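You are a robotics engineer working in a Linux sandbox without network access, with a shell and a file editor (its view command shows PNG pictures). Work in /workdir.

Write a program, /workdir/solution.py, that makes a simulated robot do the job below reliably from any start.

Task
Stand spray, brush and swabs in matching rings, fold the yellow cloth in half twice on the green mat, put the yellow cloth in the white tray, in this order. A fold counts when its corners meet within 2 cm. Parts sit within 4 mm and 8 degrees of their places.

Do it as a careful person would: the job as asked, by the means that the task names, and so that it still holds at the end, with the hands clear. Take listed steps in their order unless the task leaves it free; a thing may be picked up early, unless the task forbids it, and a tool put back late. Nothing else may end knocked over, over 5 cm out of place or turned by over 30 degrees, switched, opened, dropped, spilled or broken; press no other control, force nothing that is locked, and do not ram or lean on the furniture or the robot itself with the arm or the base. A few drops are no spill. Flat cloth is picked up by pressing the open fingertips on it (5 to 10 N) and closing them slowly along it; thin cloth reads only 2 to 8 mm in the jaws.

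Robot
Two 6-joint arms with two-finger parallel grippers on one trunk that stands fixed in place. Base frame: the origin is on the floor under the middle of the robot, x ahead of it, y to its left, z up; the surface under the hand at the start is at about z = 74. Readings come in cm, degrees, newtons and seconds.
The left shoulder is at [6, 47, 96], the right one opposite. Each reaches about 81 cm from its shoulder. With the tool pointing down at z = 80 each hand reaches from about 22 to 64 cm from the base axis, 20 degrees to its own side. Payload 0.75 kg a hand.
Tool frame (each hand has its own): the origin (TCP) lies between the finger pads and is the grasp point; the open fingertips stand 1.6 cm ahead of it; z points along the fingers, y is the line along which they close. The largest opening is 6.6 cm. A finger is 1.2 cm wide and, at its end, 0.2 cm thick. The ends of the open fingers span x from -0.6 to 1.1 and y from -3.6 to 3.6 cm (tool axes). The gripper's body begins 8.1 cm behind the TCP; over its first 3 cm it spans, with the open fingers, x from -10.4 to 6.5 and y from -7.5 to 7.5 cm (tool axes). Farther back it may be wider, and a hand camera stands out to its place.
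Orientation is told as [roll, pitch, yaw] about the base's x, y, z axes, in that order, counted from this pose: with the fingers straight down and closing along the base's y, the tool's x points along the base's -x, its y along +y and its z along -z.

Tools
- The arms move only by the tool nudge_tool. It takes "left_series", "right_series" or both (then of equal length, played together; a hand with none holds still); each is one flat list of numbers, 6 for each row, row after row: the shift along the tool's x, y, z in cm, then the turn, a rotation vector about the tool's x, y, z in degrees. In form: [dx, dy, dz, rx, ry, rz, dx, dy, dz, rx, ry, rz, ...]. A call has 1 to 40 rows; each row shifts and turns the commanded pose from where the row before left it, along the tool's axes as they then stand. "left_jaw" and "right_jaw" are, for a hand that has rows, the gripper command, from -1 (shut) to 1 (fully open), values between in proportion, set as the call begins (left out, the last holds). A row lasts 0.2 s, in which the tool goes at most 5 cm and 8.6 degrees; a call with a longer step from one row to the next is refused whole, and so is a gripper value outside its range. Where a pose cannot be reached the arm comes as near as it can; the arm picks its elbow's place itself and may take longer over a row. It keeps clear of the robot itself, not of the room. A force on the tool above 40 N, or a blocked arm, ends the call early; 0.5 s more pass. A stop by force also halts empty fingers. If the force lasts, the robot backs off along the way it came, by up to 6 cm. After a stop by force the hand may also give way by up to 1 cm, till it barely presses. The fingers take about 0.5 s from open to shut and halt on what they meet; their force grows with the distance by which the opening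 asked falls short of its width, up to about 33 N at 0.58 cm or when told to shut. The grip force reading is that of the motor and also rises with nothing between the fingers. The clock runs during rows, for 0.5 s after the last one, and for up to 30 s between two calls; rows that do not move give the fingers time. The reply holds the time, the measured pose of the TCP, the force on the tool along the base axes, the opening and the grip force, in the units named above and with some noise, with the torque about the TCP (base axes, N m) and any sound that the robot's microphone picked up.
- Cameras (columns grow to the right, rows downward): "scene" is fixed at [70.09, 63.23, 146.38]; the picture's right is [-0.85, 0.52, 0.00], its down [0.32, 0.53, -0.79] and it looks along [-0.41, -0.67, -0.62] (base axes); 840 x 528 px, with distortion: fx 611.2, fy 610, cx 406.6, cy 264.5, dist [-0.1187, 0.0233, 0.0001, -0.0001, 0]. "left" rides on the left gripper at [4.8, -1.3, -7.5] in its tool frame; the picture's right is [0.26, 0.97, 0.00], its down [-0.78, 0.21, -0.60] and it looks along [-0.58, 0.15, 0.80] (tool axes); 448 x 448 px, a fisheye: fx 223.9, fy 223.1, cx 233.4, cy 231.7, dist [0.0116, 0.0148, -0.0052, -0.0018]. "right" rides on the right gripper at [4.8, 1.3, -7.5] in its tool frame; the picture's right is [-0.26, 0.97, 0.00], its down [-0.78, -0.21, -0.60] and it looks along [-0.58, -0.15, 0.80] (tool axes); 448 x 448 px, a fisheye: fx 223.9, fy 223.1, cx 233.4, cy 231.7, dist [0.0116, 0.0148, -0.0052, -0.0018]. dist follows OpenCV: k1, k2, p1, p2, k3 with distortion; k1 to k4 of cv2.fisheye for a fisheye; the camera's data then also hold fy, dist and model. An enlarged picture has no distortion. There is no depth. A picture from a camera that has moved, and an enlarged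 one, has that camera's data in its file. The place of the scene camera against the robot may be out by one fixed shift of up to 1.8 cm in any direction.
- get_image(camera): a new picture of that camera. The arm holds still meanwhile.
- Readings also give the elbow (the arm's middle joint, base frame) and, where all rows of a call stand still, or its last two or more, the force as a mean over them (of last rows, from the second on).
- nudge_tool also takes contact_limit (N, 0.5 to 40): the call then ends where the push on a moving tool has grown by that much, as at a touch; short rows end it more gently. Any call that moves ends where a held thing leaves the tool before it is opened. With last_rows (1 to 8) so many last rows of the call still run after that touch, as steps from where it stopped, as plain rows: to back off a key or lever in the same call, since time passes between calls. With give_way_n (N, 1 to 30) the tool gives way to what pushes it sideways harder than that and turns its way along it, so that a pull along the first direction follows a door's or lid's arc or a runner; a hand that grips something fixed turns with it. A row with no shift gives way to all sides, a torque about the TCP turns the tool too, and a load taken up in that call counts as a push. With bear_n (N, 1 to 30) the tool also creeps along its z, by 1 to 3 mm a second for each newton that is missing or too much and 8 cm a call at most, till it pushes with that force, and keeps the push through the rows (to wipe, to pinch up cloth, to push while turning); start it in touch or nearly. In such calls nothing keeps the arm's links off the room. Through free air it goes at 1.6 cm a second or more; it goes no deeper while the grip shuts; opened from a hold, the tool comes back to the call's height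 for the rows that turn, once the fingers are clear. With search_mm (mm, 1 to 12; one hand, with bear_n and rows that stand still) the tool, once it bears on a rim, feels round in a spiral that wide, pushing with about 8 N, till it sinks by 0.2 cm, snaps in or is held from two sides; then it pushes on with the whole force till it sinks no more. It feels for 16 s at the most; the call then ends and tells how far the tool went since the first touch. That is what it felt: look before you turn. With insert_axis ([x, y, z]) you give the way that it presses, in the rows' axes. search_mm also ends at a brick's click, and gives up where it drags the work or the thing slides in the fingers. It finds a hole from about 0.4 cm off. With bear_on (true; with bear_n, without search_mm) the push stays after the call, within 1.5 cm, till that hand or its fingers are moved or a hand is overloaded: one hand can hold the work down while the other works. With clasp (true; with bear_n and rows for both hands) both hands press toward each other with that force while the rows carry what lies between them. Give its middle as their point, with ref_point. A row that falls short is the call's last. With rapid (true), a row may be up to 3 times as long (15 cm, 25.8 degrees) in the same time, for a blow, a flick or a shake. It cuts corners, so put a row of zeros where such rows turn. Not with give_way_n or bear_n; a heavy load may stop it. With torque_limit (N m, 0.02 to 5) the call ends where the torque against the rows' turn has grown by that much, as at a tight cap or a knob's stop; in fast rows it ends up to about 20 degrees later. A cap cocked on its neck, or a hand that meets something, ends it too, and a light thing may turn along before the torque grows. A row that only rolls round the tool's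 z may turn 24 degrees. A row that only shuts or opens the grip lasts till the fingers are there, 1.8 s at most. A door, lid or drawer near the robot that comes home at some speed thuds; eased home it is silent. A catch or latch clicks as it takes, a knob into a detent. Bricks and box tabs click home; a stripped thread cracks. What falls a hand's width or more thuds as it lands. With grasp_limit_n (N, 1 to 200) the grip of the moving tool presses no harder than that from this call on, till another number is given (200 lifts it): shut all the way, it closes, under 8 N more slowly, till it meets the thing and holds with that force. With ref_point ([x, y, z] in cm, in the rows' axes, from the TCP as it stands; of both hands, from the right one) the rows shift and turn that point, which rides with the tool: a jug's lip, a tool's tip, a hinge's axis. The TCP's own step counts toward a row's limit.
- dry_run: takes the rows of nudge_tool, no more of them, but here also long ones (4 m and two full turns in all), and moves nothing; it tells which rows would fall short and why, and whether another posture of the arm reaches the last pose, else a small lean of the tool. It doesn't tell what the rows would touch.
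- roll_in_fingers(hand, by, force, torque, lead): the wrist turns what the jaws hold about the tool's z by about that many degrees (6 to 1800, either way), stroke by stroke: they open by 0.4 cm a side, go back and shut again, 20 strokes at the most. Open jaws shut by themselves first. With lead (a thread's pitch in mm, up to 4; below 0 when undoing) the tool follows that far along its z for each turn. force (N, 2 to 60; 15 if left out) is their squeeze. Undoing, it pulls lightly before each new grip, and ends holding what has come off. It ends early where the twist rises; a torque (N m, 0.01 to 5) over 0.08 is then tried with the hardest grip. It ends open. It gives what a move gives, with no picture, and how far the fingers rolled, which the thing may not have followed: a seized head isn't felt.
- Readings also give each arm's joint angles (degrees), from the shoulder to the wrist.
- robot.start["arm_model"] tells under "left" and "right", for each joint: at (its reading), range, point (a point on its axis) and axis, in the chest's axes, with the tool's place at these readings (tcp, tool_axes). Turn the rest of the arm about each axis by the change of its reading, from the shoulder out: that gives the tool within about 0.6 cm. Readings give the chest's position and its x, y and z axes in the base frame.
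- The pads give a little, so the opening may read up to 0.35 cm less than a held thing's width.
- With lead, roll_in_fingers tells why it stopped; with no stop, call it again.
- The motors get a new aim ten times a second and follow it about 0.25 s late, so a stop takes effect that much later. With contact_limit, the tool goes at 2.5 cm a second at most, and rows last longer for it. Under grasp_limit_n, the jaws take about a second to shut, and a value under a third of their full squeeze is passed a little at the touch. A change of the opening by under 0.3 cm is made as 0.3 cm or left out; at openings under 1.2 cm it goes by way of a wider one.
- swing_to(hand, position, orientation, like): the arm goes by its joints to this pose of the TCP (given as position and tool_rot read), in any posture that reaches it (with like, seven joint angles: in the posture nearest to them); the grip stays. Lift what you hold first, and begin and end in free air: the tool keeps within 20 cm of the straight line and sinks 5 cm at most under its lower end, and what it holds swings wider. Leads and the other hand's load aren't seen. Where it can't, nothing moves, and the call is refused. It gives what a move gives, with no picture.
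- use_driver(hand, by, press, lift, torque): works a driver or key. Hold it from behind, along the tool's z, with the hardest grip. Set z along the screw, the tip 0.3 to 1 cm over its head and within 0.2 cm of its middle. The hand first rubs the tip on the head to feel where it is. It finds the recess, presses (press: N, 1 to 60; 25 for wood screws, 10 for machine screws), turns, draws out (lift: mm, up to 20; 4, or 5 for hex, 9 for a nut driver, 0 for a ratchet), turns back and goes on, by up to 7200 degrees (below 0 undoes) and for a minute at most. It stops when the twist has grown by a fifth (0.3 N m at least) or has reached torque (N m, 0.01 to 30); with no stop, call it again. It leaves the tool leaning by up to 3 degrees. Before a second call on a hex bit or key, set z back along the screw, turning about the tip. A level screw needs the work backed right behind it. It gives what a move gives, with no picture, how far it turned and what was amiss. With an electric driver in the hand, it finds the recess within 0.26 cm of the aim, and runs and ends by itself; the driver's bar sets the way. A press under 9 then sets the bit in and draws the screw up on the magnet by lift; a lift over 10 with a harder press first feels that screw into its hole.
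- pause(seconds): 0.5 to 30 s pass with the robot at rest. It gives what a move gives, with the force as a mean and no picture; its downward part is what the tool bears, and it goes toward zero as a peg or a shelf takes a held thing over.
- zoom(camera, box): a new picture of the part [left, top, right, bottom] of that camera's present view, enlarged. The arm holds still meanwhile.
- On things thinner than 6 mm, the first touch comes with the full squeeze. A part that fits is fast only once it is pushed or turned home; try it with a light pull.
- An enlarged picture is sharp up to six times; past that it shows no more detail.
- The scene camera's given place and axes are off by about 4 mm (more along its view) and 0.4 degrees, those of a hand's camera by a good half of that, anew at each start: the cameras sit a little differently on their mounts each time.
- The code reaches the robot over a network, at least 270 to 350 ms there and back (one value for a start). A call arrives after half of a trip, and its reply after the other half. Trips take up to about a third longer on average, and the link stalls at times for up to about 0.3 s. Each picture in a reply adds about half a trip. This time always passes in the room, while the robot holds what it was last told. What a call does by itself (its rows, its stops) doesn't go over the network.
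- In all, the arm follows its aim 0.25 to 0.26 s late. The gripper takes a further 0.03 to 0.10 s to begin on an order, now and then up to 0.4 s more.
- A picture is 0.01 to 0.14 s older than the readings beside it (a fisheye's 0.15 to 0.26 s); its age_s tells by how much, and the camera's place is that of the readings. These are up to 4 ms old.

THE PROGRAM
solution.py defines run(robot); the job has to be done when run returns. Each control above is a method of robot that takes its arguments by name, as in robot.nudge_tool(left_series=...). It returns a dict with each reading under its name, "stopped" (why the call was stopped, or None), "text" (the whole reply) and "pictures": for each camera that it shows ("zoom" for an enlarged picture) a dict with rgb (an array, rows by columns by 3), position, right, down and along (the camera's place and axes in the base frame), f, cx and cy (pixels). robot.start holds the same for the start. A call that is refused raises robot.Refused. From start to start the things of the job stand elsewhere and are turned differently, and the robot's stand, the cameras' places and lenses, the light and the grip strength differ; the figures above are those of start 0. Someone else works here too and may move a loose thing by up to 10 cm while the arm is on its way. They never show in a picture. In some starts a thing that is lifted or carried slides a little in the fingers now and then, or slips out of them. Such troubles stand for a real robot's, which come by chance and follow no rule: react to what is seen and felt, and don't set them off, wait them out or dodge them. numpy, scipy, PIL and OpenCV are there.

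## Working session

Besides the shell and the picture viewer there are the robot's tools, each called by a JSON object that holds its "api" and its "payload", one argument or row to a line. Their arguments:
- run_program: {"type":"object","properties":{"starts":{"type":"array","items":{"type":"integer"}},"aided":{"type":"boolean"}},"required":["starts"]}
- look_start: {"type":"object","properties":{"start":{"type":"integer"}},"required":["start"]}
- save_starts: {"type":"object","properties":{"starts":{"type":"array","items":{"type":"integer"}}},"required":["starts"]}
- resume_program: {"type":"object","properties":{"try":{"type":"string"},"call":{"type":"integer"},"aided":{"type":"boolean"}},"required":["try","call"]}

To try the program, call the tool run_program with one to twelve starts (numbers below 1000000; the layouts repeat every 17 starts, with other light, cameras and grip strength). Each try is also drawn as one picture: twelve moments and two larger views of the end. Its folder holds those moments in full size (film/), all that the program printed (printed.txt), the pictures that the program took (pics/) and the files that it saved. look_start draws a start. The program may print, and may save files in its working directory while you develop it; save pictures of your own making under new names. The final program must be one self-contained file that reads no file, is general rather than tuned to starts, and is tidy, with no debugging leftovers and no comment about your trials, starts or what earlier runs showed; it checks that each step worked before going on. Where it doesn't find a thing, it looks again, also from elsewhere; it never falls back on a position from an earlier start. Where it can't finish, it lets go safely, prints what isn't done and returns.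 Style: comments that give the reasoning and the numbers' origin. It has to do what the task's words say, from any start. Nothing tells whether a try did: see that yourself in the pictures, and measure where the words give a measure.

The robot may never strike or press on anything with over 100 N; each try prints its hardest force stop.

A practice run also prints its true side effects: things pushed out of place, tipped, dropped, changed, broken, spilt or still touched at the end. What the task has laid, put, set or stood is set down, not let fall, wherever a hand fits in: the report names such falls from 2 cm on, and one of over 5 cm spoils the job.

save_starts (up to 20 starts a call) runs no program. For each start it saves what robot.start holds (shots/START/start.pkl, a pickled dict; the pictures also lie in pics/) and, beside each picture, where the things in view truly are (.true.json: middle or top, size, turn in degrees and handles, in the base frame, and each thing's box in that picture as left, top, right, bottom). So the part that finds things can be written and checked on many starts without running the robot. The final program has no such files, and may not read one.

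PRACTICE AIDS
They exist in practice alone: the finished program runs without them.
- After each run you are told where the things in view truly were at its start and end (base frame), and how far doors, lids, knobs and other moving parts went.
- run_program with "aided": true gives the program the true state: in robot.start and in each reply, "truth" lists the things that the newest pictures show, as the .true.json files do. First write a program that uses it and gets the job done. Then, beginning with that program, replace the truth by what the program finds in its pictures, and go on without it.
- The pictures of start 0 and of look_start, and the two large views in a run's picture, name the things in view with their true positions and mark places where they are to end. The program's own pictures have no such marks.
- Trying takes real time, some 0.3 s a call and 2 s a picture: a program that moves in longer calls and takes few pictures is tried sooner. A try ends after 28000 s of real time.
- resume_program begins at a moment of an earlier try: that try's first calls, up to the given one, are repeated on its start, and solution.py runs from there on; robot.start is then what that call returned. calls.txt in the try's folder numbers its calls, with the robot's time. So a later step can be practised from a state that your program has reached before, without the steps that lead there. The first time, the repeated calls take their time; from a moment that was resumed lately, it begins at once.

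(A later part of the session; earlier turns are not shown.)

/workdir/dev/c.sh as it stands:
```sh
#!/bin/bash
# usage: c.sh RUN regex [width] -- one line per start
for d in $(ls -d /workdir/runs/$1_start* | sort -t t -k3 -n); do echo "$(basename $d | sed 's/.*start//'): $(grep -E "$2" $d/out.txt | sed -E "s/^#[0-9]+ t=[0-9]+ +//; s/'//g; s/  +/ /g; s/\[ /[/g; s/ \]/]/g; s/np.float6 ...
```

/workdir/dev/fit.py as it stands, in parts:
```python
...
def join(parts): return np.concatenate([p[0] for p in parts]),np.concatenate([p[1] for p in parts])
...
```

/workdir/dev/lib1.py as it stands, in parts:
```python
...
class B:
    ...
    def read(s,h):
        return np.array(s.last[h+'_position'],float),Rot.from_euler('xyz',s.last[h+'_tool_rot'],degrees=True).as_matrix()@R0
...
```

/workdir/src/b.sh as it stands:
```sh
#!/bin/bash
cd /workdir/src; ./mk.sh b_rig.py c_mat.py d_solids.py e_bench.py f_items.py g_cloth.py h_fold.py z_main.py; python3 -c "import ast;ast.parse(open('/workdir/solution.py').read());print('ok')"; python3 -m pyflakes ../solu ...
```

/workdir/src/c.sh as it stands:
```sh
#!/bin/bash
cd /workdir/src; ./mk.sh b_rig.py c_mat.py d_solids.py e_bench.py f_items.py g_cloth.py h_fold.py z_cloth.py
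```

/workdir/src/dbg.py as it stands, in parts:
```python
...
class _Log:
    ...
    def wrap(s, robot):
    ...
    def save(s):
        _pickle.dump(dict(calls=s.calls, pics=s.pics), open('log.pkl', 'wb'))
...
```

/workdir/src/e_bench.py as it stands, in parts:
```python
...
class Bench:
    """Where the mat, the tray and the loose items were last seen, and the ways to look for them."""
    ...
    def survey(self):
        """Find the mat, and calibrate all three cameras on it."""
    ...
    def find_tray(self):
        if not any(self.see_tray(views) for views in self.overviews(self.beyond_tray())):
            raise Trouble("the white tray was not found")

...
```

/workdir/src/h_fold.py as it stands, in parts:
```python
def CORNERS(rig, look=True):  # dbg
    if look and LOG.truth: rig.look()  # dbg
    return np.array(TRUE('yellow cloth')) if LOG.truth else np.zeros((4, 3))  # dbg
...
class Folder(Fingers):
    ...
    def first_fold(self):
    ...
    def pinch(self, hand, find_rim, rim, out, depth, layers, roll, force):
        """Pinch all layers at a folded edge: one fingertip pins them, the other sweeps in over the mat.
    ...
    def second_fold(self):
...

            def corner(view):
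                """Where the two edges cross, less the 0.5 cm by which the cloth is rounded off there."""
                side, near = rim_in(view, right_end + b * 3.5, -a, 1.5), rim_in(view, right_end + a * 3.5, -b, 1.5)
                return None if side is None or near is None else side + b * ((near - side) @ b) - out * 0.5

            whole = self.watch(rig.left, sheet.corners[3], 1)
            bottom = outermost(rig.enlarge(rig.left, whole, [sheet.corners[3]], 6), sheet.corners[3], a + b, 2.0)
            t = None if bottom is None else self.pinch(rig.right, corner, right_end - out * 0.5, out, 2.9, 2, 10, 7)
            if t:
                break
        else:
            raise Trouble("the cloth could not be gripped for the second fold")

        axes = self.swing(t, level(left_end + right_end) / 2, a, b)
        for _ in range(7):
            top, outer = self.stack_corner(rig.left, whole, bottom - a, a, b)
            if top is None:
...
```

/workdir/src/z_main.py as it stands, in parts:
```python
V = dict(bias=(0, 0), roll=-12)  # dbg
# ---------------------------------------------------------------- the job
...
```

View /tmp/m.png

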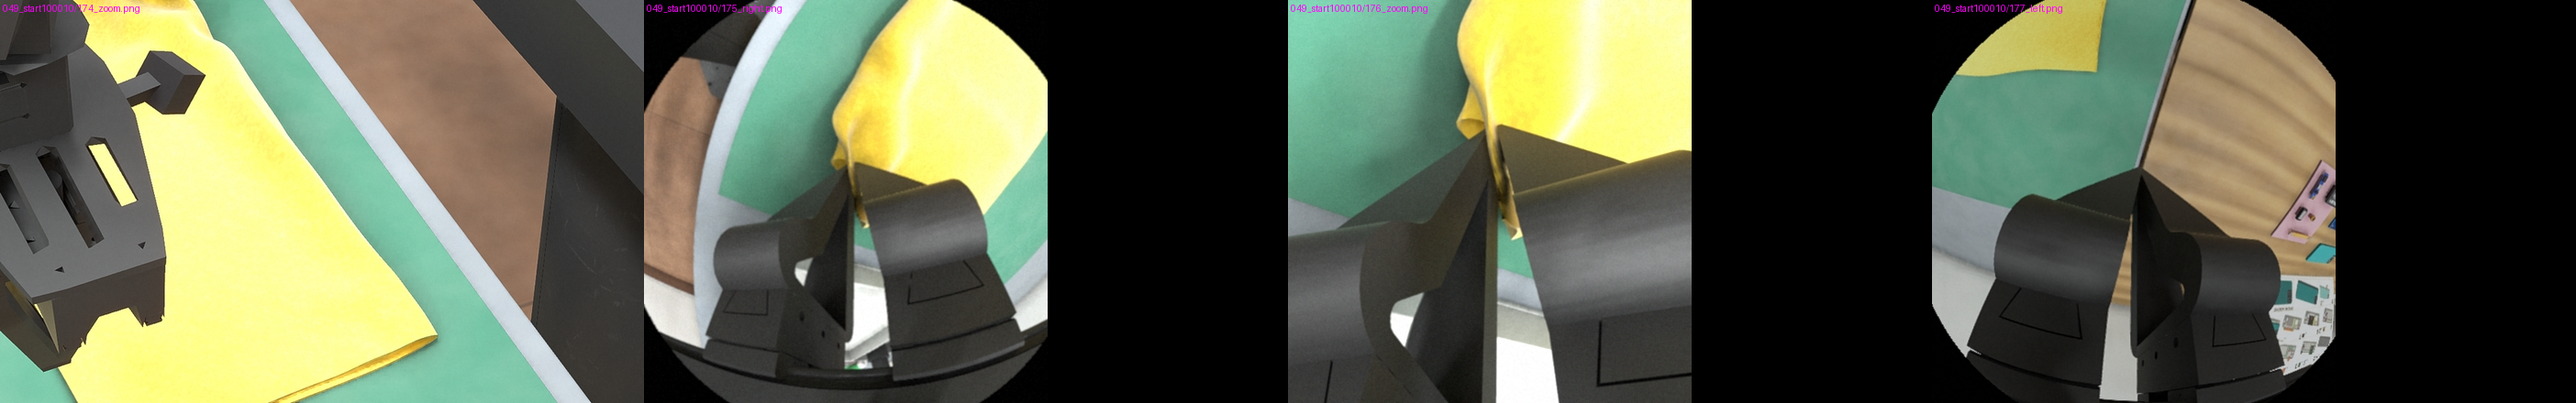

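```bash
cd /workdir && python3 - <<'E'
import glob,re,numpy as np
for r in ('043','044','045','046','047'):
    out=[]
    for d in sorted(glob.glob(f'runs/{r}_start*')):
        try: L=open(d+'/out.txt').read().split('\n')
        except: continue
        pre=None; res=None; gap=None; stops=0
        for l in L:
            m=re.search(r'lips right \[\s*(\S+)\s+(\S+)\s*\]',l)
            if m: pre=(float(m[1]),float(m[2])); stops=0
            if 'held thing left' in l: stops+=1
            m=re.search(r'PINCHED \S+ (\S+)',l)
            if m and gap is None: gap=float(m[1]); st=stops
            m=re.search(r'TOP a \[([^\]]*)\] b \[([^\]]*)\]',l)
            if m and pre:
                a=np.array(m[1].split(),float); b=np.array(m[2].split(),float)
                res=(a[1]-a[2],b[1]-b[2]); break
        if res: out.append(f'({res[0]+pre[0]:.1f},{res[1]-pre[1]:.1f}|{gap:.2f},{st})')
    print(r,' '.join(out))
E
sed -n 1,35p src/x_shear.py; cat src/z_cloth.py
```

```text
043 (1.4,0.6|0.24,0) (1.6,0.9|0.23,1) (1.6,0.9|0.27,0)
044 (0.8,1.7|0.19,0) (1.8,0.6|0.25,1) (1.7,1.0|0.24,0) (1.3,0.9|0.27,0) (1.8,0.7|0.23,1) (2.5,0.7|0.24,1) (1.8,0.9|0.30,0) (1.9,0.7|0.25,0) (1.0,1.0|0.24,1) (1.3,0.7|0.23,0) (1.2,0.8|0.26,0) (1.9,0.6|0.29,0)
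045 
046 (1.9,-0.4|0.24,1) (1.6,-0.5|0.26,0) (0.6,0.1|0.25,0) (1.9,-0.6|0.23,0) (1.3,-0.3|0.28,0) (1.0,-0.1|0.22,1) (0.8,-0.0|0.22,1) (1.2,-0.1|0.25,0) (1.4,-0.4|0.26,1) (1.3,-0.1|0.24,1)
047 (1.2,0.1|0.24,0) (1.9,-0.6|0.24,1) (0.8,-0.4|0.25,0) (1.8,-0.7|0.23,0) (1.1,-0.1|0.24,1) (0.9,0.5|0.25,1) (0.5,0.2|0.23,1) (0.4,1.5|0.22,1) (1.4,-0.2|0.74,1) (1.4,-0.3|0.25,0) (1.1,0.1|0.24,1) (1.1,0.0|0.24,1)
V = dict(bias=(0, 0), look=0, aim=1.2, roll=-12)
def run(robot):
    robot = LOG.wrap(robot)
    bench = Bench(robot); f = Folder(bench); rig = bench.rig
    try:
        bench.survey()
        bench.tray = Tray(np.array([51.9, bench.mat.middle[1] - 33.2, TRAY_FLOOR]), 0, list(ITEMS))
        f.first_fold()
        sheet, views = f.see(2)
        a, b = sheet.left, sheet.away
        def show(tag):
            c = CORNERS(rig); M = np.array([a, b])
            P(tag, 'L', (M @ (c[3] - c[0])).round(1), 'R', (M @ (c[2] - c[1])).round(1), 'c0', (M @ (c[0] - c0[0])).round(1), 'c1', (M @ (c[1] - c0[1])).round(1))
        c0 = CORNERS(rig); show('SH0')
        kind = VAR % 4
        for rep in range(2):
            L, R = sheet.corners[3] - (a + b) * 3, sheet.corners[2] + (a - b) * 3
            if kind == 0: f.drag(rig.left, at_height(L, MAT_TOP + 0.4), a * 1.0)
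            if kind == 1: f.drag(rig.left, at_height(L, MAT_TOP + 0.4), a * 2.0)
            if kind == 2: f.drag(rig.left, at_height(L - b * 5, MAT_TOP + 0.4), a * 1.0)
            if kind == 3:
                ts = []
                for hand, spot in ((rig.left, L), (rig.right, R)):
                    radial = bearing(spot - hand.shoulder)
                    ts.append(Touch(hand, at_height(spot, MAT_TOP + 0.4), heading(radial + 90), radial, leans=range(10, 45, 2)))
                f.hover(ts, 0); f.press(ts, 0, 4)
                goal = {t: t.point + a * 1.2 for t in ts}
                for _ in range(2):
                    rig.push({t.hand: level(goal[t] - t.point) for t in ts}, 3, **bearing_down(ts, 4))
                for t in ts: t.spot = t.point
                f.lift(ts, 3)
            show('SH%d' % kind)
    except Exception:
        import traceback; P('Error', traceback.format_exc()[-900:].replace('\n', ' '))
    LOG.save()
V = dict(bias=((0, 0), (0, 0), (-1.3, 0), (0, 1.3), (0, 0), (1.3, 1.3), (-1.3, -1.3), (1.3, -1.3))[VAR % 8], look=0, roll=(-12, 0)[START % 2], pg=1.5)
def run(robot):
    robot = LOG.wrap(robot)
    bench = Bench(robot); f = Folder(bench); rig = bench.rig
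    try:
        P('V', V['bias']); bench.survey()
        bench.find_tray()
        f.first_fold(); f.second_fold(); f.put_in_tray()
    except Trouble as trouble:
        P('Trouble', trouble)
    except Exception:
        import traceback; P('Error', traceback.format_exc()[-900:].replace('\n', ' '))
    LOG.save()
```

```bash
cd /workdir/src && python3 - <<'E'
s=open('h_fold.py').read()
s=s.replace("""            t = None if bottom is None else self.pinch(rig.right, corner, right_end - out * 0.5, out, 2.9, 2, 10, 7)
""","""            c0 = CORNERS(rig)  # dbg
            t = None if bottom is None else self.pinch(rig.right, corner, right_end - out * 0.5, out, *V['p2'])
            c = CORNERS(rig) - c0; P('SHEAR', V['p2'], (np.array([a, b]) @ c[1]).round(1), (np.array([a, b]) @ c[2]).round(1), (np.array([a, b]) @ (c0[2] - c0[1])).round(1))  # dbg
""")
open('h_fold.py','w').write(s)
s=open('z_main.py').read()
s=s.replace("V = dict(bias=(0, 0), roll=-12)","V = dict(bias=(0, 0), roll=-12, p2=(2.9, 2, 10, 7))")
open('z_main.py','w').write(s)
open('z_cloth.py','w').write('''V = dict(bias=(0, 0), roll=-12, p2=((1.8, 2, 35, 4), (2.9, 2, 30, 5))[VAR % 2])
def run(robot):
    robot = LOG.wrap(robot)
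    bench = Bench(robot); f = Folder(bench); rig = bench.rig
    try:
        bench.survey()
        bench.find_tray()
        f.first_fold(); f.second_fold()
    except Trouble as trouble:
        P('Trouble', trouble)
    except Exception:
        import traceback; P('Error', traceback.format_exc()[-900:].replace('\\n', ' '))
    LOG.save()
''')
E
./c.sh; python3 -c "print([17*v+l for v,l in zip(range(50,62),(0,1,2,3,4,5,6,7,8,9,10,11))])"
```

```text
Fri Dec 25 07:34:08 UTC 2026
[850, 868, 886, 904, 922, 940, 958, 976, 994, 1012, 1030, 1048]
```

{"api": "run_program", "payload": {
  "starts": [850,868,886,904,922,940,958,976,994,1012,1030,1048],
  "aided": true
}}

```text
start 850: the program ran to its end; ended at 155 s after 90 calls; force stops 0; side effects: none; picture: runs/050_start850/film.png
truly, at the start (base frame, cm): screen spray middle [61.4, -45.0, 79.6], turned 40.0 degrees; dust brush middle [69.0, -16.5, 78.2], turned 88.0 degrees; swab tube middle [68.0, -30.9, 78.0], turned -88.0 degrees; yellow cloth middle [46.0, 7.0, 74.3], its own corners [[27.6, 22.0, 74.3], [31.1, -10.1, 74.3], [63.3, -7.3, 74.3], [59.8, 24.8, 74.3]], 100% lying open; green mat top [47.3, 8.0, 74.2], turned 90.0 degrees; white tray top [39.1, -25.0, 74.4], turned 90.0 degrees; minus contact middle [35.6, -83.1, 75.5], turned -90.0 degrees; bridge contact middle [42.2, -83.1, 75.5], turned -90.0 degrees; contact rest middle [44.8, -85.5, 74.5], turned -90.0 degrees; lower battery shell middle [44.8, -64.0, 74.6], turned -90.0 degrees
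truly, at the end (base frame, cm): screen spray middle [61.4, -45.0, 79.6], turned 40.0 degrees; dust brush middle [69.0, -16.5, 78.2], turned 88.0 degrees; swab tube middle [68.0, -30.9, 78.0], turned -88.0 degrees; yellow cloth middle [38.1, 14.3, 74.7], its own corners [[45.3, 22.3, 74.3], [45.5, 21.8, 74.8], [46.0, 22.2, 74.7], [45.4, 22.5, 74.5]], 28% lying open; green mat top [47.3, 8.0, 74.2], turned 90.0 degrees; white tray top [39.1, -25.0, 74.4], turned 90.0 degrees; white tray middle [41.8, -25.0, 75.7], turned -90.0 degrees; battery cell middle [34.8, -43.0, 75.5], turned -90.0 degrees; battery cell middle [38.8, -43.0, 75.5], turned 90.0 degrees; battery cell middle [42.8, -43.0, 75.5], turned 90.0 degrees; port board middle [48.8, 58.8, 75.6], turned -90.0 degrees; loudspeaker middle [54.7, 58.8, 75.7], turned -90.0 degrees; cell rest middle [44.8, -43.0, 74.5], turned -90.0 degrees; battery cell middle [46.8, -43.0, 75.5], turned -90.0 degrees; battery cell middle [50.8, -43.0, 75.5], turned -90.0 degrees; vibration motor middle [54.7, 62.8, 75.7], turned -90.0 degrees

start 868: the program ran to its end; ended at 173 s after 111 calls; force stops 0; side effects: none; picture: runs/050_start868/film.png
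truly, at the start (base frame, cm): screen spray middle [67.2, -24.3, 79.6], turned -13.0 degrees; dust brush middle [61.3, -25.3, 78.2], turned -84.0 degrees; swab tube middle [62.6, -31.8, 78.0], turned 173.0 degrees; yellow cloth middle [46.0, 10.0, 74.3], its own corners [[29.5, 27.0, 74.3], [29.3, -5.4, 74.3], [61.6, -6.2, 74.3], [61.8, 26.1, 74.3]], 100% lying open; green mat top [47.3, 8.0, 74.2], turned 90.0 degrees; white tray top [39.1, -25.0, 74.4], turned 90.0 degrees; minus contact middle [35.6, -83.1, 75.5], turned -90.0 degrees; bridge contact middle [42.2, -83.1, 75.5], turned -90.0 degrees; contact rest middle [44.8, -85.5, 74.5], turned -90.0 degrees; lower battery shell middle [44.8, -64.0, 74.6], turned -90.0 degrees; upper battery shell middle [56.3, -64.0, 74.7], turned -90.0 degrees
truly, at the end (base frame, cm): screen spray middle [67.2, -24.3, 79.6], turned -13.0 degrees; dust brush middle [61.3, -25.3, 78.2], turned -84.0 degrees; swab tube middle [62.6, -31.8, 78.0], turned 173.0 degrees; yellow cloth middle [35.9, 15.8, 74.7], its own corners [[41.9, 23.5, 74.3], [42.7, 23.7, 75.4], [44.0, 24.6, 74.4], [42.6, 24.2, 74.3]], 28% lying open; green mat top [47.3, 8.0, 74.2], turned 90.0 degrees; white tray top [39.1, -25.0, 74.4], turned 90.0 degrees; white tray middle [41.8, -25.0, 75.7], turned -90.0 degrees; battery cell middle [34.8, -43.0, 75.5], turned -90.0 degrees; battery cell middle [38.8, -43.0, 75.5], turned 90.0 degrees; port board middle [48.8, 58.8, 75.6], turned -90.0 degrees; battery cell middle [42.8, -43.0, 75.5], turned 90.0 degrees; loudspeaker middle [54.7, 58.8, 75.7], turned -90.0 degrees; cell rest middle [44.8, -43.0, 74.5], turned -90.0 degrees; battery cell middle [46.8, -43.0, 75.5], turned -90.0 degrees; battery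 cell middle [50.8, -43.0, 75.5], turned -90.0 degrees; vibration motor middle [54.7, 62.8, 75.7], turned -90.0 degrees

start 886: the program ran to its end; ended at 139 s after 84 calls; force stops 0; side effects: none; picture: runs/050_start886/film.png
truly, at the start (base frame, cm): screen spray middle [71.4, -23.9, 79.6], turned 0.0 degrees; dust brush middle [58.7, -35.9, 78.2], turned -178.0 degrees; swab tube middle [58.8, -26.3, 78.0], turned -145.0 degrees; yellow cloth middle [50.5, -1.5, 74.3], its own corners [[31.9, 13.1, 74.3], [35.9, -18.9, 74.3], [68.0, -15.5, 74.3], [64.0, 16.5, 74.3]], 100% lying open; green mat top [47.3, -2.0, 74.2], turned 90.0 degrees; white tray top [39.1, -35.0, 74.4], turned 90.0 degrees; white tray middle [41.8, -35.0, 75.7], turned -90.0 degrees; battery cell middle [38.8, -53.0, 75.5], turned 90.0 degrees; battery cell middle [42.8, -53.0, 75.5], turned 90.0 degrees; battery cell middle [34.8, -53.0, 75.5], turned -90.0 degrees; battery cell middle [46.8, -53.0, 75.5], turned -90.0 degrees; cell rest middle [44.8, -53.0, 74.5], turned -90.0 degrees; battery cell middle [50.8, -53.0, 75.5], turned -90.0 degrees; battery cell middle [54.8, -53.0, 75.5], turned 90.0 degrees
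truly, at the end (base frame, cm): screen spray middle [71.4, -23.9, 79.6], turned 0.0 degrees; dust brush middle [58.7, -35.9, 78.2], turned -178.0 degrees; swab tube middle [58.8, -26.3, 78.0], turned -145.0 degrees; yellow cloth middle [37.4, 8.0, 74.7], its own corners [[44.7, 15.4, 74.3], [45.2, 15.3, 74.6], [45.7, 16.4, 74.4], [43.1, 16.8, 74.3]], 28% lying open; green mat top [47.3, -2.0, 74.2], turned 90.0 degrees; white tray top [39.1, -35.0, 74.4], turned 90.0 degrees; white tray middle [41.8, -35.0, 75.7], turned -90.0 degrees; port board middle [48.8, 48.8, 75.6], turned -90.0 degrees; loudspeaker middle [54.7, 48.8, 75.7], turned -90.0 degrees; battery cell middle [34.8, -53.0, 75.5], turned -90.0 degrees; battery cell middle [38.8, -53.0, 75.5], turned 90.0 degrees; battery cell middle [42.8, -53.0, 75.5], turned 90.0 degrees; vibration motor middle [54.7, 52.8, 75.7], turned -90.0 degrees; cell rest middle [44.8, -53.0, 74.5], turned -90.0 degrees; module rest middle [53.3, 53.0, 74.7], turned -90.0 degrees; battery cell middle [46.8, -53.0, 75.5], turned -90.0 degrees

start 904: the program ran to its end; ended at 148 s after 86 calls; force stops 0; side effects: none; picture: runs/050_start904/film.png
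truly, at the start (base frame, cm): screen spray middle [63.0, -22.0, 79.6], turned 85.0 degrees; dust brush middle [58.3, -20.8, 78.2], turned 3.0 degrees; swab tube middle [67.3, -28.1, 78.0], turned 127.0 degrees; yellow cloth middle [45.0, 7.6, 74.3], its own corners [[26.8, 22.7, 74.3], [30.0, -9.4, 74.3], [62.2, -6.9, 74.3], [58.9, 25.3, 74.3]], 100% lying open; green mat top [47.3, 8.0, 74.2], turned 90.0 degrees; white tray top [39.1, -25.0, 74.4], turned 90.0 degrees; white tray middle [41.8, -25.0, 75.7], turned -90.0 degrees; battery cell middle [38.8, -43.0, 75.5], turned 90.0 degrees; battery cell middle [42.8, -43.0, 75.5], turned 90.0 degrees; battery cell middle [34.8, -43.0, 75.5], turned -90.0 degrees; battery cell middle [46.8, -43.0, 75.5], turned -90.0 degrees; cell rest middle [44.8, -43.0, 74.5], turned -90.0 degrees; battery cell middle [50.8, -43.0, 75.5], turned -90.0 degrees; battery cell middle [54.8, -43.0, 75.5], turned 90.0 degrees
truly, at the end (base frame, cm): screen spray middle [63.0, -22.0, 79.6], turned 85.0 degrees; dust brush middle [58.3, -20.8, 78.2], turned 3.0 degrees; swab tube middle [67.3, -28.1, 78.0], turned 127.0 degrees; yellow cloth middle [39.5, 13.0, 74.7], its own corners [[45.5, 22.3, 74.3], [50.5, 14.7, 74.5], [51.3, 15.0, 74.3], [45.6, 22.7, 74.5]], 32% lying open; green mat top [47.3, 8.0, 74.2], turned 90.0 degrees; white tray top [39.1, -25.0, 74.4], turned 90.0 degrees; white tray middle [41.8, -25.0, 75.7], turned -90.0 degrees; battery cell middle [34.8, -43.0, 75.5], turned -90.0 degrees; battery cell middle [38.8, -43.0, 75.5], turned 90.0 degrees; battery cell middle [42.8, -43.0, 75.5], turned 90.0 degrees; port board middle [48.8, 58.8, 75.6], turned -90.0 degrees; loudspeaker middle [54.7, 58.8,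 75.7], turned -90.0 degrees; cell rest middle [44.8, -43.0, 74.5], turned -90.0 degrees; battery cell middle [46.8, -43.0, 75.5], turned -90.0 degrees; battery cell middle [50.8, -43.0, 75.5], turned -90.0 degrees; vibration motor middle [54.7, 62.8, 75.7], turned -90.0 degrees

start 922: the program ran to its end; ended at 178 s after 112 calls; force stops 0; side effects: none; picture: runs/050_start922/film.png
truly, at the start (base frame, cm): screen spray middle [63.7, -40.5, 79.6], turned -136.0 degrees; dust brush middle [59.7, -25.6, 78.2], turned -145.0 degrees; swab tube middle [68.8, -22.5, 78.0], turned -136.0 degrees; yellow cloth middle [47.5, 6.2, 74.3], its own corners [[29.7, 21.9, 74.3], [32.0, -10.4, 74.3], [64.2, -8.8, 74.3], [62.0, 23.4, 74.3]], 100% lying open; green mat top [47.3, 3.0, 74.2], turned 90.0 degrees; white tray top [39.1, -30.0, 74.4], turned 90.0 degrees; white tray middle [41.8, -30.0, 75.7], turned -90.0 degrees; battery cell middle [38.8, -48.0, 75.5], turned 90.0 degrees; battery cell middle [42.8, -48.0, 75.5], turned 90.0 degrees; battery cell middle [34.8, -48.0, 75.5], turned -90.0 degrees; battery cell middle [46.8, -48.0, 75.5], turned -90.0 degrees; cell rest middle [44.8, -48.0, 74.5], turned -90.0 degrees; battery cell middle [50.8, -48.0, 75.5], turned -90.0 degrees; battery cell middle [54.8, -48.0, 75.5], turned 90.0 degrees
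truly, at the end (base frame, cm): screen spray middle [63.7, -40.5, 79.6], turned -136.0 degrees; dust brush middle [59.7, -25.6, 78.2], turned -145.0 degrees; swab tube middle [68.8, -22.5, 78.0], turned -136.0 degrees; yellow cloth middle [36.9, 2.6, 74.4], its own corners [[42.2, 19.9, 74.3], [45.5, -12.3, 74.3], [46.5, -12.2, 74.4], [42.7, 19.8, 74.4]], 54% lying open; green mat top [47.3, 3.0, 74.2], turned 90.0 degrees; white tray top [39.1, -30.0, 74.4], turned 90.0 degrees; white tray middle [41.8, -30.0, 75.7], turned -90.0 degrees; port board middle [48.8, 53.8, 75.6], turned -90.0 degrees; loudspeaker middle [54.7, 53.8, 75.7], turned -90.0 degrees; battery cell middle [34.8, -48.0, 75.5], turned -90.0 degrees; battery cell middle [38.8, -48.0, 75.5], turned 90.0 degrees; battery cell middle [42.8, -48.0, 75.5], turned 90.0 degrees; cell rest middle [44.8, -48.0, 74.5], turned -90.0 degrees; vibration motor middle [54.7, 57.8, 75.7], turned -90.0 degrees; battery cell middle [46.8, -48.0, 75.5], turned -90.0 degrees; module rest middle [53.3, 58.0, 74.7], turned -90.0 degrees

start 940: the program ran to its end; ended at 154 s after 93 calls; force stops 0; side effects: none; picture: runs/050_start940/film.png
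truly, at the start (base frame, cm): screen spray middle [72.9, -24.1, 79.6], turned 88.0 degrees; dust brush middle [60.4, -28.3, 78.2], turned -36.0 degrees; swab tube middle [61.7, -41.7, 78.0], turned 133.0 degrees; yellow cloth middle [48.7, -3.0, 74.3], its own corners [[29.2, 10.5, 74.3], [35.2, -21.3, 74.3], [67.0, -16.0, 74.3], [61.1, 15.8, 74.3]], 100% lying open; green mat top [47.3, -2.0, 74.2], turned 90.0 degrees; white tray top [39.1, -35.0, 74.4], turned 90.0 degrees; white tray middle [41.8, -35.0, 75.7], turned -90.0 degrees; battery cell middle [34.8, -53.0, 75.5], turned -90.0 degrees; battery cell middle [38.8, -53.0, 75.5], turned 90.0 degrees; battery cell middle [42.8, -53.0, 75.5], turned 90.0 degrees; battery cell middle [46.8, -53.0, 75.5], turned -90.0 degrees; cell rest middle [44.8, -53.0, 74.5], turned -90.0 degrees; battery cell middle [50.8, -53.0, 75.5], turned -90.0 degrees; battery cell middle [54.8, -53.0, 75.5], turned 90.0 degrees
truly, at the end (base frame, cm): screen spray middle [72.9, -24.1, 79.6], turned 88.0 degrees; dust brush middle [60.4, -28.3, 78.2], turned -36.0 degrees; swab tube middle [61.7, -41.7, 78.0], turned 133.0 degrees; yellow cloth middle [38.0, 7.4, 74.7], its own corners [[45.5, 15.1, 74.3], [45.3, 14.8, 74.8], [45.6, 15.9, 74.7], [45.5, 15.4, 74.5]], 27% lying open; green mat top [47.3, -2.0, 74.2], turned 90.0 degrees; white tray top [39.1, -35.0, 74.4], turned 90.0 degrees; white tray middle [41.8, -35.0, 75.7], turned -90.0 degrees; battery cell middle [34.8, -53.0, 75.5], turned -90.0 degrees; port board middle [48.8, 48.8, 75.6], turned -90.0 degrees; loudspeaker middle [54.7, 48.8, 75.7], turned -90.0 degrees; battery cell middle [38.8, -53.0, 75.5], turned 90.0 degrees; battery cell middle [42.8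, -53.0, 75.5], turned 90.0 degrees; cell rest middle [44.8, -53.0, 74.5], turned -90.0 degrees; battery cell middle [46.8, -53.0, 75.5], turned -90.0 degrees; vibration motor middle [54.7, 52.8, 75.7], turned -90.0 degrees; module rest middle [53.3, 53.0, 74.7], turned -90.0 degrees

start 958: the program ran to its end; ended at 182 s after 113 calls; force stops 0; side effects: none; picture: runs/050_start958/film.png
truly, at the start (base frame, cm): screen spray middle [61.7, -24.2, 79.6], turned 8.0 degrees; dust brush middle [62.6, -29.8, 78.2], turned 40.0 degrees; swab tube middle [70.8, -25.1, 78.0], turned -26.0 degrees; yellow cloth middle [49.1, 4.6, 74.3], its own corners [[30.7, 19.5, 74.3], [34.2, -12.6, 74.3], [66.4, -9.7, 74.3], [62.9, 22.4, 74.3]], 100% lying open; green mat top [47.3, 8.0, 74.2], turned 90.0 degrees; white tray top [39.1, -25.0, 74.4], turned 90.0 degrees; battery cell middle [38.8, -43.0, 75.5], turned 90.0 degrees; battery cell middle [42.8, -43.0, 75.5], turned 90.0 degrees; white tray middle [41.8, -25.0, 75.7], turned -90.0 degrees; battery cell middle [34.8, -43.0, 75.5], turned -90.0 degrees; battery cell middle [46.8, -43.0, 75.5], turned -90.0 degrees; cell rest middle [44.8, -43.0, 74.5], turned -90.0 degrees; battery cell middle [50.8, -43.0, 75.5], turned -90.0 degrees; battery cell middle [54.8, -43.0, 75.5], turned 90.0 degrees; lower battery shell middle [44.8, -64.0, 74.6], turned -90.0 degrees; upper battery shell middle [56.3, -64.0, 74.7], turned -90.0 degrees
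truly, at the end (base frame, cm): screen spray middle [61.7, -24.2, 79.6], turned 8.0 degrees; dust brush middle [62.6, -29.8, 78.2], turned 40.0 degrees; swab tube middle [70.8, -25.1, 78.0], turned -26.0 degrees; yellow cloth middle [40.5, 10.7, 74.7], its own corners [[46.4, 22.0, 74.3], [52.0, 7.2, 74.5], [52.6, 7.9, 74.3], [46.7, 22.1, 74.4]], 34% lying open; green mat top [47.3, 8.0, 74.2], turned 90.0 degrees; white tray top [39.1, -25.0, 74.4], turned 90.0 degrees; white tray middle [41.8, -25.0, 75.7], turned -90.0 degrees; battery cell middle [34.8, -43.0, 75.5], turned -90.0 degrees; battery cell middle [38.8, -43.0, 75.5], turned 90.0 degrees; battery cell middle [42.8, -43.0, 75.5], turned 90.0 degrees; loudspeaker middle [54.7, 58.8, 75.7], turned -90.0 degrees; port board middle [48.8, 58.8, 75.6], turned -90.0 degrees; cell rest middle [44.8, -43.0, 74.5], turned -90.0 degrees; battery cell middle [46.8, -43.0, 75.5], turned -90.0 degrees; battery cell middle [50.8, -43.0, 75.5], turned -90.0 degrees; vibration motor middle [54.7, 62.8, 75.7], turned -90.0 degrees

start 976: the program ran to its end; ended at 207 s after 124 calls; force stops 0; side effects: none; picture: runs/050_start976/film.png
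truly, at the start (base frame, cm): screen spray middle [67.1, -28.9, 79.6], turned -89.0 degrees; dust brush middle [61.1, -39.8, 78.2], turned 88.0 degrees; swab tube middle [60.5, -25.8, 78.0], turned -92.0 degrees; yellow cloth middle [49.2, 7.8, 74.3], its own corners [[32.6, 24.6, 74.3], [32.7, -7.7, 74.3], [65.0, -8.3, 74.3], [64.9, 24.0, 74.3]], 100% lying open; green mat top [47.3, 8.0, 74.2], turned 90.0 degrees; white tray top [39.1, -25.0, 74.4], turned 90.0 degrees; battery cell middle [42.8, -43.0, 75.5], turned 90.0 degrees; battery cell middle [38.8, -43.0, 75.5], turned 90.0 degrees; battery cell middle [46.8, -43.0, 75.5], turned -90.0 degrees; battery cell middle [34.8, -43.0, 75.5], turned -90.0 degrees; white tray middle [41.8, -25.0, 75.7], turned -90.0 degrees; cell rest middle [44.8, -43.0, 74.5], turned -90.0 degrees; battery cell middle [50.8, -43.0, 75.5], turned -90.0 degrees; battery cell middle [54.8, -43.0, 75.5], turned 90.0 degrees; lower battery shell middle [44.8, -64.0, 74.6], turned -90.0 degrees
truly, at the end (base frame, cm): screen spray middle [67.1, -28.9, 79.6], turned -89.0 degrees; dust brush middle [61.1, -39.8, 78.2], turned 88.0 degrees; swab tube middle [60.5, -25.8, 78.0], turned -92.0 degrees; yellow cloth middle [39.7, 12.2, 74.8], its own corners [[45.3, 23.0, 74.3], [51.4, 9.9, 74.5], [52.0, 10.8, 74.3], [45.4, 23.1, 74.5]], 33% lying open; green mat top [47.3, 8.0, 74.2], turned 90.0 degrees; white tray top [39.1, -25.0, 74.4], turned 90.0 degrees; white tray middle [41.8, -25.0, 75.7], turned -90.0 degrees; battery cell middle [34.8, -43.0, 75.5], turned -90.0 degrees; battery cell middle [38.8, -43.0, 75.5], turned 90.0 degrees; battery cell middle [42.8, -43.0, 75.5], turned 90.0 degrees; port board middle [48.8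, 58.8, 75.6], turned -90.0 degrees; loudspeaker middle [54.7, 58.8, 75.7], turned -90.0 degrees; cell rest middle [44.8, -43.0, 74.5], turned -90.0 degrees; battery cell middle [46.8, -43.0, 75.5], turned -90.0 degrees; battery cell middle [50.8, -43.0, 75.5], turned -90.0 degrees; vibration motor middle [54.7, 62.8, 75.7], turned -90.0 degrees

start 994: the program ran to its end; ended at 158 s after 91 calls; force stops 0; side effects: none; picture: runs/050_start994/film.png
truly, at the start (base frame, cm): screen spray middle [59.1, -27.2, 79.6], turned 175.0 degrees; dust brush middle [71.4, -20.6, 78.2], turned 16.0 degrees; swab tube middle [63.7, -17.4, 78.0], turned 33.0 degrees; yellow cloth middle [46.0, 5.9, 74.3], its own corners [[28.0, 21.3, 74.3], [30.7, -10.9, 74.3], [62.9, -8.9, 74.3], [60.3, 23.3, 74.3]], 100% lying open; green mat top [47.3, 8.0, 74.2], turned 90.0 degrees; white tray top [39.1, -25.0, 74.4], turned 90.0 degrees; white tray middle [41.8, -25.0, 75.7], turned -90.0 degrees; battery cell middle [34.8, -43.0, 75.5], turned -90.0 degrees; battery cell middle [38.8, -43.0, 75.5], turned 90.0 degrees; battery cell middle [42.8, -43.0, 75.5], turned 90.0 degrees; battery cell middle [46.8, -43.0, 75.5], turned -90.0 degrees; cell rest middle [44.8, -43.0, 74.5], turned -90.0 degrees; battery cell middle [50.8, -43.0, 75.5], turned -90.0 degrees; battery cell middle [54.8, -43.0, 75.5], turned 90.0 degrees
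truly, at the end (base frame, cm): screen spray middle [59.1, -27.2, 79.6], turned 175.0 degrees; dust brush middle [71.4, -20.6, 78.2], turned 16.0 degrees; swab tube middle [63.7, -17.4, 78.0], turned 33.0 degrees; yellow cloth middle [39.8, 11.7, 74.7], its own corners [[45.5, 22.2, 74.3], [51.4, 11.2, 74.5], [52.0, 11.7, 74.3], [45.4, 22.6, 74.5]], 32% lying open; green mat top [47.3, 8.0, 74.2], turned 90.0 degrees; white tray top [39.1, -25.0, 74.4], turned 90.0 degrees; white tray middle [41.8, -25.0, 75.7], turned -90.0 degrees; battery cell middle [34.8, -43.0, 75.5], turned -90.0 degrees; battery cell middle [38.8, -43.0, 75.5], turned 90.0 degrees; battery cell middle [42.8, -43.0, 75.5], turned 90.0 degrees; port board middle [48.8, 58.8, 75.6], turned -90.0 degrees; loudspeaker middle [54.7, 58.8, 75.7], turned -90.0 degrees; cell rest middle [44.8, -43.0, 74.5], turned -90.0 degrees; battery cell middle [46.8, -43.0, 75.5], turned -90.0 degrees; battery cell middle [50.8, -43.0, 75.5], turned -90.0 degrees; vibration motor middle [54.7, 62.8, 75.7], turned -90.0 degrees

start 1012: the program ran to its end; ended at 147 s after 89 calls; force stops 0; side effects: none; picture: runs/050_start1012/film.png
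truly, at the start (base frame, cm): screen spray middle [60.0, -22.8, 79.6], turned 149.0 degrees; dust brush middle [60.8, -35.2, 78.2], turned -93.0 degrees; swab tube middle [68.4, -33.7, 78.0], turned -13.0 degrees; yellow cloth middle [45.0, 10.9, 74.3], its own corners [[26.7, 25.9, 74.3], [30.1, -6.2, 74.3], [62.2, -3.5, 74.3], [58.8, 28.6, 74.3]], 100% lying open; green mat top [47.3, 8.0, 74.2], turned 90.0 degrees; white tray top [39.1, -25.0, 74.4], turned 90.0 degrees; battery cell middle [42.8, -43.0, 75.5], turned 90.0 degrees; battery cell middle [46.8, -43.0, 75.5], turned -90.0 degrees; battery cell middle [38.8, -43.0, 75.5], turned 90.0 degrees; white tray middle [41.8, -25.0, 75.7], turned -90.0 degrees; battery cell middle [50.8, -43.0, 75.5], turned -90.0 degrees; cell rest middle [44.8, -43.0, 74.5], turned -90.0 degrees; battery cell middle [34.8, -43.0, 75.5], turned -90.0 degrees; battery cell middle [54.8, -43.0, 75.5], turned 90.0 degrees; lower battery shell middle [44.8, -64.0, 74.6], turned -90.0 degrees; upper battery shell middle [56.3, -64.0, 74.7], turned -90.0 degrees
truly, at the end (base frame, cm): screen spray middle [60.0, -22.8, 79.6], turned 149.0 degrees; dust brush middle [60.8, -35.2, 78.2], turned -93.0 degrees; swab tube middle [68.4, -33.7, 78.0], turned -13.0 degrees; yellow cloth middle [38.4, 14.1, 74.7], its own corners [[45.7, 22.2, 74.3], [46.2, 20.9, 74.8], [46.8, 21.6, 74.5], [45.6, 22.5, 74.4]], 27% lying open; green mat top [47.3, 8.0, 74.2], turned 90.0 degrees; white tray top [39.1, -25.0, 74.4], turned 90.0 degrees; white tray middle [41.8, -25.0, 75.7], turned -90.0 degrees; battery cell middle [34.8, -43.0, 75.5], turned -90.0 degrees; battery cell middle [38.8, -43.0, 75.5], turned 90.0 degrees; battery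 cell middle [42.8, -43.0, 75.5], turned 90.0 degrees; cell rest middle [44.8, -43.0, 74.5], turned -90.0 degrees; battery cell middle [46.8, -43.0, 75.5], turned -90.0 degrees; port board middle [48.8, 58.8, 75.6], turned -90.0 degrees; loudspeaker middle [54.7, 58.8, 75.7], turned -90.0 degrees; battery cell middle [50.8, -43.0, 75.5], turned -90.0 degrees; battery cell middle [54.8, -43.0, 75.5], turned 90.0 degrees

start 1030: the program ran to its end; ended at 173 s after 103 calls; force stops 0; side effects: none; picture: runs/050_start1030/film.png
truly, at the start (base frame, cm): screen spray middle [68.1, -14.7, 79.6], turned 152.0 degrees; dust brush middle [72.3, -28.3, 78.2], turned -13.0 degrees; swab tube middle [62.2, -30.9, 78.0], turned -96.0 degrees; yellow cloth middle [45.4, 7.4, 74.3], its own corners [[27.6, 23.0, 74.3], [29.9, -9.2, 74.3], [62.2, -7.6, 74.3], [59.8, 24.7, 74.3]], 100% lying open; green mat top [47.3, 8.0, 74.2], turned 90.0 degrees; white tray top [39.1, -25.0, 74.4], turned 90.0 degrees; white tray middle [41.8, -25.0, 75.7], turned -90.0 degrees; battery cell middle [34.8, -43.0, 75.5], turned -90.0 degrees; battery cell middle [38.8, -43.0, 75.5], turned 90.0 degrees; battery cell middle [42.8, -43.0, 75.5], turned 90.0 degrees; battery cell middle [46.8, -43.0, 75.5], turned -90.0 degrees; cell rest middle [44.8, -43.0, 74.5], turned -90.0 degrees; battery cell middle [50.8, -43.0, 75.5], turned -90.0 degrees; battery cell middle [54.8, -43.0, 75.5], turned 90.0 degrees
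truly, at the end (base frame, cm): screen spray middle [68.1, -14.7, 79.6], turned 152.0 degrees; dust brush middle [72.3, -28.3, 78.2], turned -13.0 degrees; swab tube middle [62.2, -30.9, 78.0], turned -96.0 degrees; yellow cloth middle [36.2, 16.1, 74.7], its own corners [[42.1, 23.7, 74.3], [43.3, 24.5, 74.8], [44.3, 25.3, 74.5], [42.7, 24.1, 74.5]], 30% lying open; green mat top [47.3, 8.0, 74.2], turned 90.0 degrees; white tray top [39.1, -25.0, 74.4], turned 90.0 degrees; white tray middle [41.8, -25.0, 75.7], turned -90.0 degrees; battery cell middle [34.8, -43.0, 75.5], turned -90.0 degrees; battery cell middle [38.8, -43.0, 75.5], turned 90.0 degrees; port board middle [48.8, 58.8, 75.6], turned -90.0 degrees; loudspeaker middle [54.7, 58.8, 75.7], turned -90.0 degrees; battery cell middle [42.8, -43.0, 75.5], turned 90.0 degrees; cell rest middle [44.8, -43.0, 74.5], turned -90.0 degrees; battery cell middle [46.8, -43.0, 75.5], turned -90.0 degrees; vibration motor middle [54.7, 62.8, 75.7], turned -90.0 degrees; battery cell middle [50.8, -43.0, 75.5], turned -90.0 degrees

start 1048: the program ran to its end; ended at 206 s after 140 calls; force stops 0; side effects: none; picture: runs/050_start1048/film.png
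truly, at the start (base frame, cm): screen spray middle [59.4, -21.9, 79.6], turned -11.0 degrees; dust brush middle [61.1, -36.8, 78.2], turned 155.0 degrees; swab tube middle [58.9, -27.8, 78.0], turned -26.0 degrees; yellow cloth middle [45.3, 7.2, 74.3], its own corners [[26.5, 21.6, 74.3], [31.0, -10.4, 74.3], [63.0, -6.6, 74.3], [58.5, 25.4, 74.3]], 100% lying open; green mat top [47.3, 8.0, 74.2], turned 90.0 degrees; white tray top [39.1, -25.0, 74.4], turned 90.0 degrees; battery cell middle [42.8, -43.0, 75.5], turned 90.0 degrees; battery cell middle [46.8, -43.0, 75.5], turned -90.0 degrees; battery cell middle [38.8, -43.0, 75.5], turned 90.0 degrees; battery cell middle [50.8, -43.0, 75.5], turned -90.0 degrees; cell rest middle [44.8, -43.0, 74.5], turned -90.0 degrees; battery cell middle [34.8, -43.0, 75.5], turned -90.0 degrees; battery cell middle [54.8, -43.0, 75.5], turned 90.0 degrees; white tray middle [41.8, -25.0, 75.7], turned -90.0 degrees; lower battery shell middle [44.8, -64.0, 74.6], turned -90.0 degrees; upper battery shell middle [56.3, -64.0, 74.7], turned -90.0 degrees
truly, at the end (base frame, cm): screen spray middle [59.4, -21.9, 79.6], turned -11.0 degrees; dust brush middle [61.1, -36.8, 78.2], turned 155.0 degrees; swab tube middle [58.9, -27.8, 78.0], turned -26.0 degrees; yellow cloth middle [38.7, 13.6, 74.7], its own corners [[46.9, 21.4, 74.3], [46.7, 20.3, 74.8], [47.0, 21.0, 74.6], [46.0, 21.6, 74.4]], 27% lying open; green mat top [47.3, 8.0, 74.2], turned 90.0 degrees; white tray top [39.5, -24.9, 74.4], turned 89.0 degrees; white tray middle [42.2, -25.0, 75.7], turned -91.0 degrees; battery cell middle [34.8, -43.0, 75.5], turned -90.0 degrees; battery cell middle [38.8, -43.0, 75.5], turned 90.0 degrees; battery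 cell middle [42.8, -43.0, 75.5], turned 90.0 degrees; cell rest middle [44.8, -43.0, 74.5], turned -90.0 degrees; battery cell middle [46.8, -43.0, 75.5], turned -90.0 degrees; loudspeaker middle [54.7, 58.8, 75.7], turned -90.0 degrees; port board middle [48.8, 58.8, 75.6], turned -90.0 degrees; vibration motor middle [54.7, 62.8, 75.7], turned -90.0 degrees; module rest middle [53.3, 63.0, 74.7], turned -90.0 degrees
```

```bash
cd /workdir && dev/c.sh 050 'SHEAR|PINCHED|TOP|EVEN|Trouble|Error' 70 "s/ c0 .*//; s/ z .* max/ m/; s/TOP a/T/; s/PINCHED [-0-9]+/P/; s/ d .*//; s/EVEN/E/; s/SHEAR/S/"
```

```text
850: P .23|S (1.8, 2, 35, 4) [0 0] [0 0] [.4 0]|T [.2 -2.2 -2.5] b [.1 1.9 1.3] m 3.0|T [.2 -1.2 -1.5] b [.1 1.1 .5] m 1.8|T [.2 -.3 -.7] b [.1 .7 .1] m .9|T [.2 -.1 -.5] b [.1 .7 .2] m .8|E [.9 -0]|
868: P .28|S (2.9, 2, 30, 5) [0 0] [0 0] [.6 2]|T [.7 -.3 -1] b [.7 3.4 1.9] m 3.4|T [.7 .1 -.8] b [.6 2.7 1.3] m 2.7|T [.7 .8 -.1] b [.6 2.2 .7] m 2.3|T [.7 1 .1] b [.7 2.2 .8] m 2.4|E [1.1 1.3]|
886: P .26|S (1.8, 2, 35, 4) [-.1 -.5] [-.1 -0] [.3 .9]|T [1.4 .9 -.2] b [-1.7 .9 .4] m 2.7|T [1.4 1 -.1] b [-1.6 1 .5] m 2.6|E [1.2 .4]|
904: P .23|S (2.9, 2, 30, 5) [0 -.2] [0 -.1] [.6 1.1]|T [.4 -7.4 -7.6] b [.1 5.8 4.9] m 9.6|T [.4 -7.4 -7.7] b [.1 5.7 4.9] m 9.6|E [0 -.1]|
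922: P .28|S (1.8, 2, 35, 4) [0 -.2] [-.3 .5] [.3 .2]|T [-.2 -32.4 -32.3] b [.5 -.6 -1.6] m 32.4|T [-.2 -32.4 -32.3] b [.5 -.5 -1.5] m 32.4|E [-.1 -0]|
940: P .24|S (2.9, 2, 30, 5) [.1 -.2] [0 0] [.5 .2]|T [.3 -1.6 -2.6] b [0 1.6 1.2] m 3.1|T [.3 .1 -.9] b [0 .5 .2] m 1.3|T [.3 .5 -.5] b [0 .2 -.1] m 1.0|T [.3 .8 -.3] b [0 .1 -.2] m 1.1|E [1.2 .1]|
958: P .19|S (1.8, 2, 35, 4) [0 0] [0 0] [.3 .3]|T [.1 -14.2 -14.8] b [.3 6.2 5.6] m 15.8|T [.1 -14.1 -14.8] b [.3 6.2 5.6] m 15.8|E [-0 -.1]|
976: P .23|S (2.9, 2, 30, 5) [-0 -.2] [-0 -.1] [.2 .2]|T [.1 -12.1 -12.8] b [.1 7.1 6.5] m 14.5|T [.1 -12 -12.9] b [.1 7 6.4] m 14.5|E [-.1 -.1]|
994: P .2|S (1.8, 2, 35, 4) [0 0] [0 -.1] [.5 .7]|T [.4 -10.8 -11.2] b [-.1 6.1 5.5] m 12.9|T [.4 -10.8 -11.2] b [-.1 6.1 5.5] m 12.9|E [0 -.1]|
1012: P .22|S (2.9, 2, 30, 5) [0 0] [-0 .1] [.4 .5]|T [.1 -1.9 -2.5] b [.1 2.1 1.4] m 3.1|T [.3 -.6 -1.3] b [-.1 1 .4] m 1.8|T [.3 -.6 -1.3] b [-.1 1.1 .5] m 1.8|E [1.8 -.6]|
1030: P .25|S (1.8, 2, 35, 4) [0 -.1] [0 0] [.5 .6]|T [.3 .8 .4] b [.7 2.3 1] m 3.2|T [.3 1.3 .6] b [.7 2.4 1.3] m 2.7|E [.7 1.1]|
1048: S (2.9, 2, 30, 5) [0 0] [0 0] [-.3 0]|S (2.9, 2, 30, 5) [0 0] [0 0] [-.3 0]|P .18|S (2.9, 2, 30, 5) [0 0] [0 .1] [-.3 0]|T [-.5 -3.3 -4] b [.3 3.5 3.1] m 5.1|T [-.3 -1.1 -1.8] b [.1 1 .7] m 2.0|T [.2 -.6 -1.3] b [-.8 0 -.2] m 1.6|T [.2 -.6 -1.3] b [-.8 .1 -.1] m 1.7|T [.2 -.4 -1.1] b [-.9 .1 -.1] m 1.5|E [1.3 -.1]|
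```

```bash
cd /workdir && dev/c.sh 050 'lips|DRAG1|text' 60 "s/lips //; s/DRAG1/D/; s/text: stopped in row /STOP/; s/ \(R hand.: the held.*/H/; s/text: None .R hand out of reach.*/OOR/"
```

```text
850: L [-1 .1] [.8 .2 0 -.2]|R [-.9 -.1] [-0 .1 0 -.2]|D l[1.4 .4] r[1.4 -0]|L [.2 .1] [-.3 .2 .2 -.2]|R [.4 0] [.1 .2 -1.5 -2.1]|
868: L [-1.9 3.6] [-.2 .1 1.5 1.5]|R [-2 1.9] [-.4 .4 .5 -1]|D l[-0 -2.5]|L [-.9 .6] [.7 .2 -1.3 -1.6]|R [-1.1 2.1] [-.3 .3 .7 -.4]|D l[1.5 .4] r[1.5 0]|L [.8 .7] [-.3 .3 -1 -1.4]|R [.6 2] [.3 .1 .5 .7]|
886: L [-.9 .6] [.7 .3 -1.6 -2.2]|R [-.9 .2] [0 .1 .6 .4]|D l[1.2 .4] r[1.2 0]|L [.2 .4] [-.2 .2 -2 -2.2]|R [.3 .9] [.2 .1 0 -.5]|
904: L [-.7 0] [.5 .2 -.4 -.4]|R [-.6 .2] [0 .1 .1 .2]|D l[1 .3] r[1 -0]|L [.4 .1] [-.2 .1 -.1 -.3]|R [.6 1.1] [.5 0 -.2 -.2]|OOR|OOR|
922: L [-2.4 3.4] [-.2 .1 1.7 1.7]|R [-2.5 -.2] [-.1 .2 .2 -.3]|D l[0 -2.7]|L [-1.4 .8] [1.2 .2 -.3 -.4]|R [-1.5 -.1] [-0 .1 .1 -.2]|D l[1.8 .5] r[1.8 0]|L [.2 .6] [-.2 .1 -.3 -.5]|R [.3 .2] [0 .3 -1.4 -2.4]|text: None ["R hand out of reach, approached as far as the a|text: None ["R hand out of reach, approached as far as the a|text: None ["R hand out of reach, approached as far as the a|text: None ["R hand out of reach, approached as far as the a|text: None ["R hand out of reach, approached as far as the a|text: None ["R hand out of reach, approached as far as the a|
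940: L [-.9 0] [.8 .2 -.2 -.3]|R [-.8 0] [0 .1 .5 .1]|D l[1.3 .4] r[1.3 0]|L [.3 0] [-.2 .2 .1 -0]|R [.5 .2] [.1 .2 -1 -1.9]|
958: STOP2 (L hand): the held thing L the tool; the commanded pos|L [.4 -3.1] [-.5 3 -.1 -5.3]|R [.7 .1] [.7 -0 -.4 -.3]|D l[-.9 3.2] r[-.9 0]|L [-1 .3] [.8 .2 -.9 -1.1]|R [-.5 -.3] [.1 .2 -.5 -.7]|D l[1.2 .3] r[1.2 0]|L [.1 .3] [-.2 .2 -.6 -.7]|R [.3 .3] [.1 .2 -1.2 -1.9]|OOR|OOR|
976: STOP2H|L [-.4 -1.6] [-.1 1.4 -2.1 -4.5]|R [-.3 -.1] [.1 0 -.4 -.2]|D l[.2 1.7] r[.2 0]|L [-.6 .2] [.4 .2 -1.1 -1.5]|R [-.4 -.2] [0 .1 -.2 0]|D l[.9 .2] r[.9 0]|L [.2 .1] [-.3 .2 -.8 -1.5]|R [.2 .2] [.1 .1 .1 0]|OOR|OOR|
994: STOP2H|L [-.9 -.1] [.8 .2 -.3 -.6]|R [-.8 0] [0 .1 -.1 -.1]|D l[1.3 .4] r[1.3 0]|L [.3 -.1] [-.2 .1 -.1 -.3]|R [.5 .7] [.2 .2 -.9 -1.2]|OOR|OOR|
1012: L [-.9 .1] [.7 .2 -.1 -.4]|R [-.8 0] [0 .1 .3 .2]|D l[1.2 .4] r[1.2 0]|L [-.1 .2] [-.1 .1 -.1 -0]|R [.4 .5] [.1 .1 -.5 -.9]|
1030: L [-2.4 3.6] [-.1 .1 1.9 1.7]|R [-2.4 -.1] [-.1 .2 .2 -.1]|D l[-0 -2.9]|L [-1.4 .4] [1.3 .2 -1.2 -1.6]|R [-1.3 -.1] [0 .1 .1 -0]|D l[1.9 .5] r[1.9 0]|L [.4 .8] [-.1 .2 -.3 -.7]|R [.5 .6] [.2 .3 -1.4 -2]|
1048: STOP2 (L hand): the held thing L the tool; the commanded pos|L [.4 -3.5] [-.4 3.3 .7 -5.1]|R [.4 .3] [.1 0 -.4 -.1]|D l[-.2 3.8] r[-.2 0]|L [-.5 .4] [.1 .2 -.6 -.9]|R [-.3 0] [0 0 -.3 -.2]|L [-.5 .4] [0 .2 -.6 -.8]|R [-.3 0] [0 .1 -.3 -.3]|L [-.5 .4] [0 .2 -.6 -.8]|R [-.3 0] [0 0 -.3 -.3]|
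```

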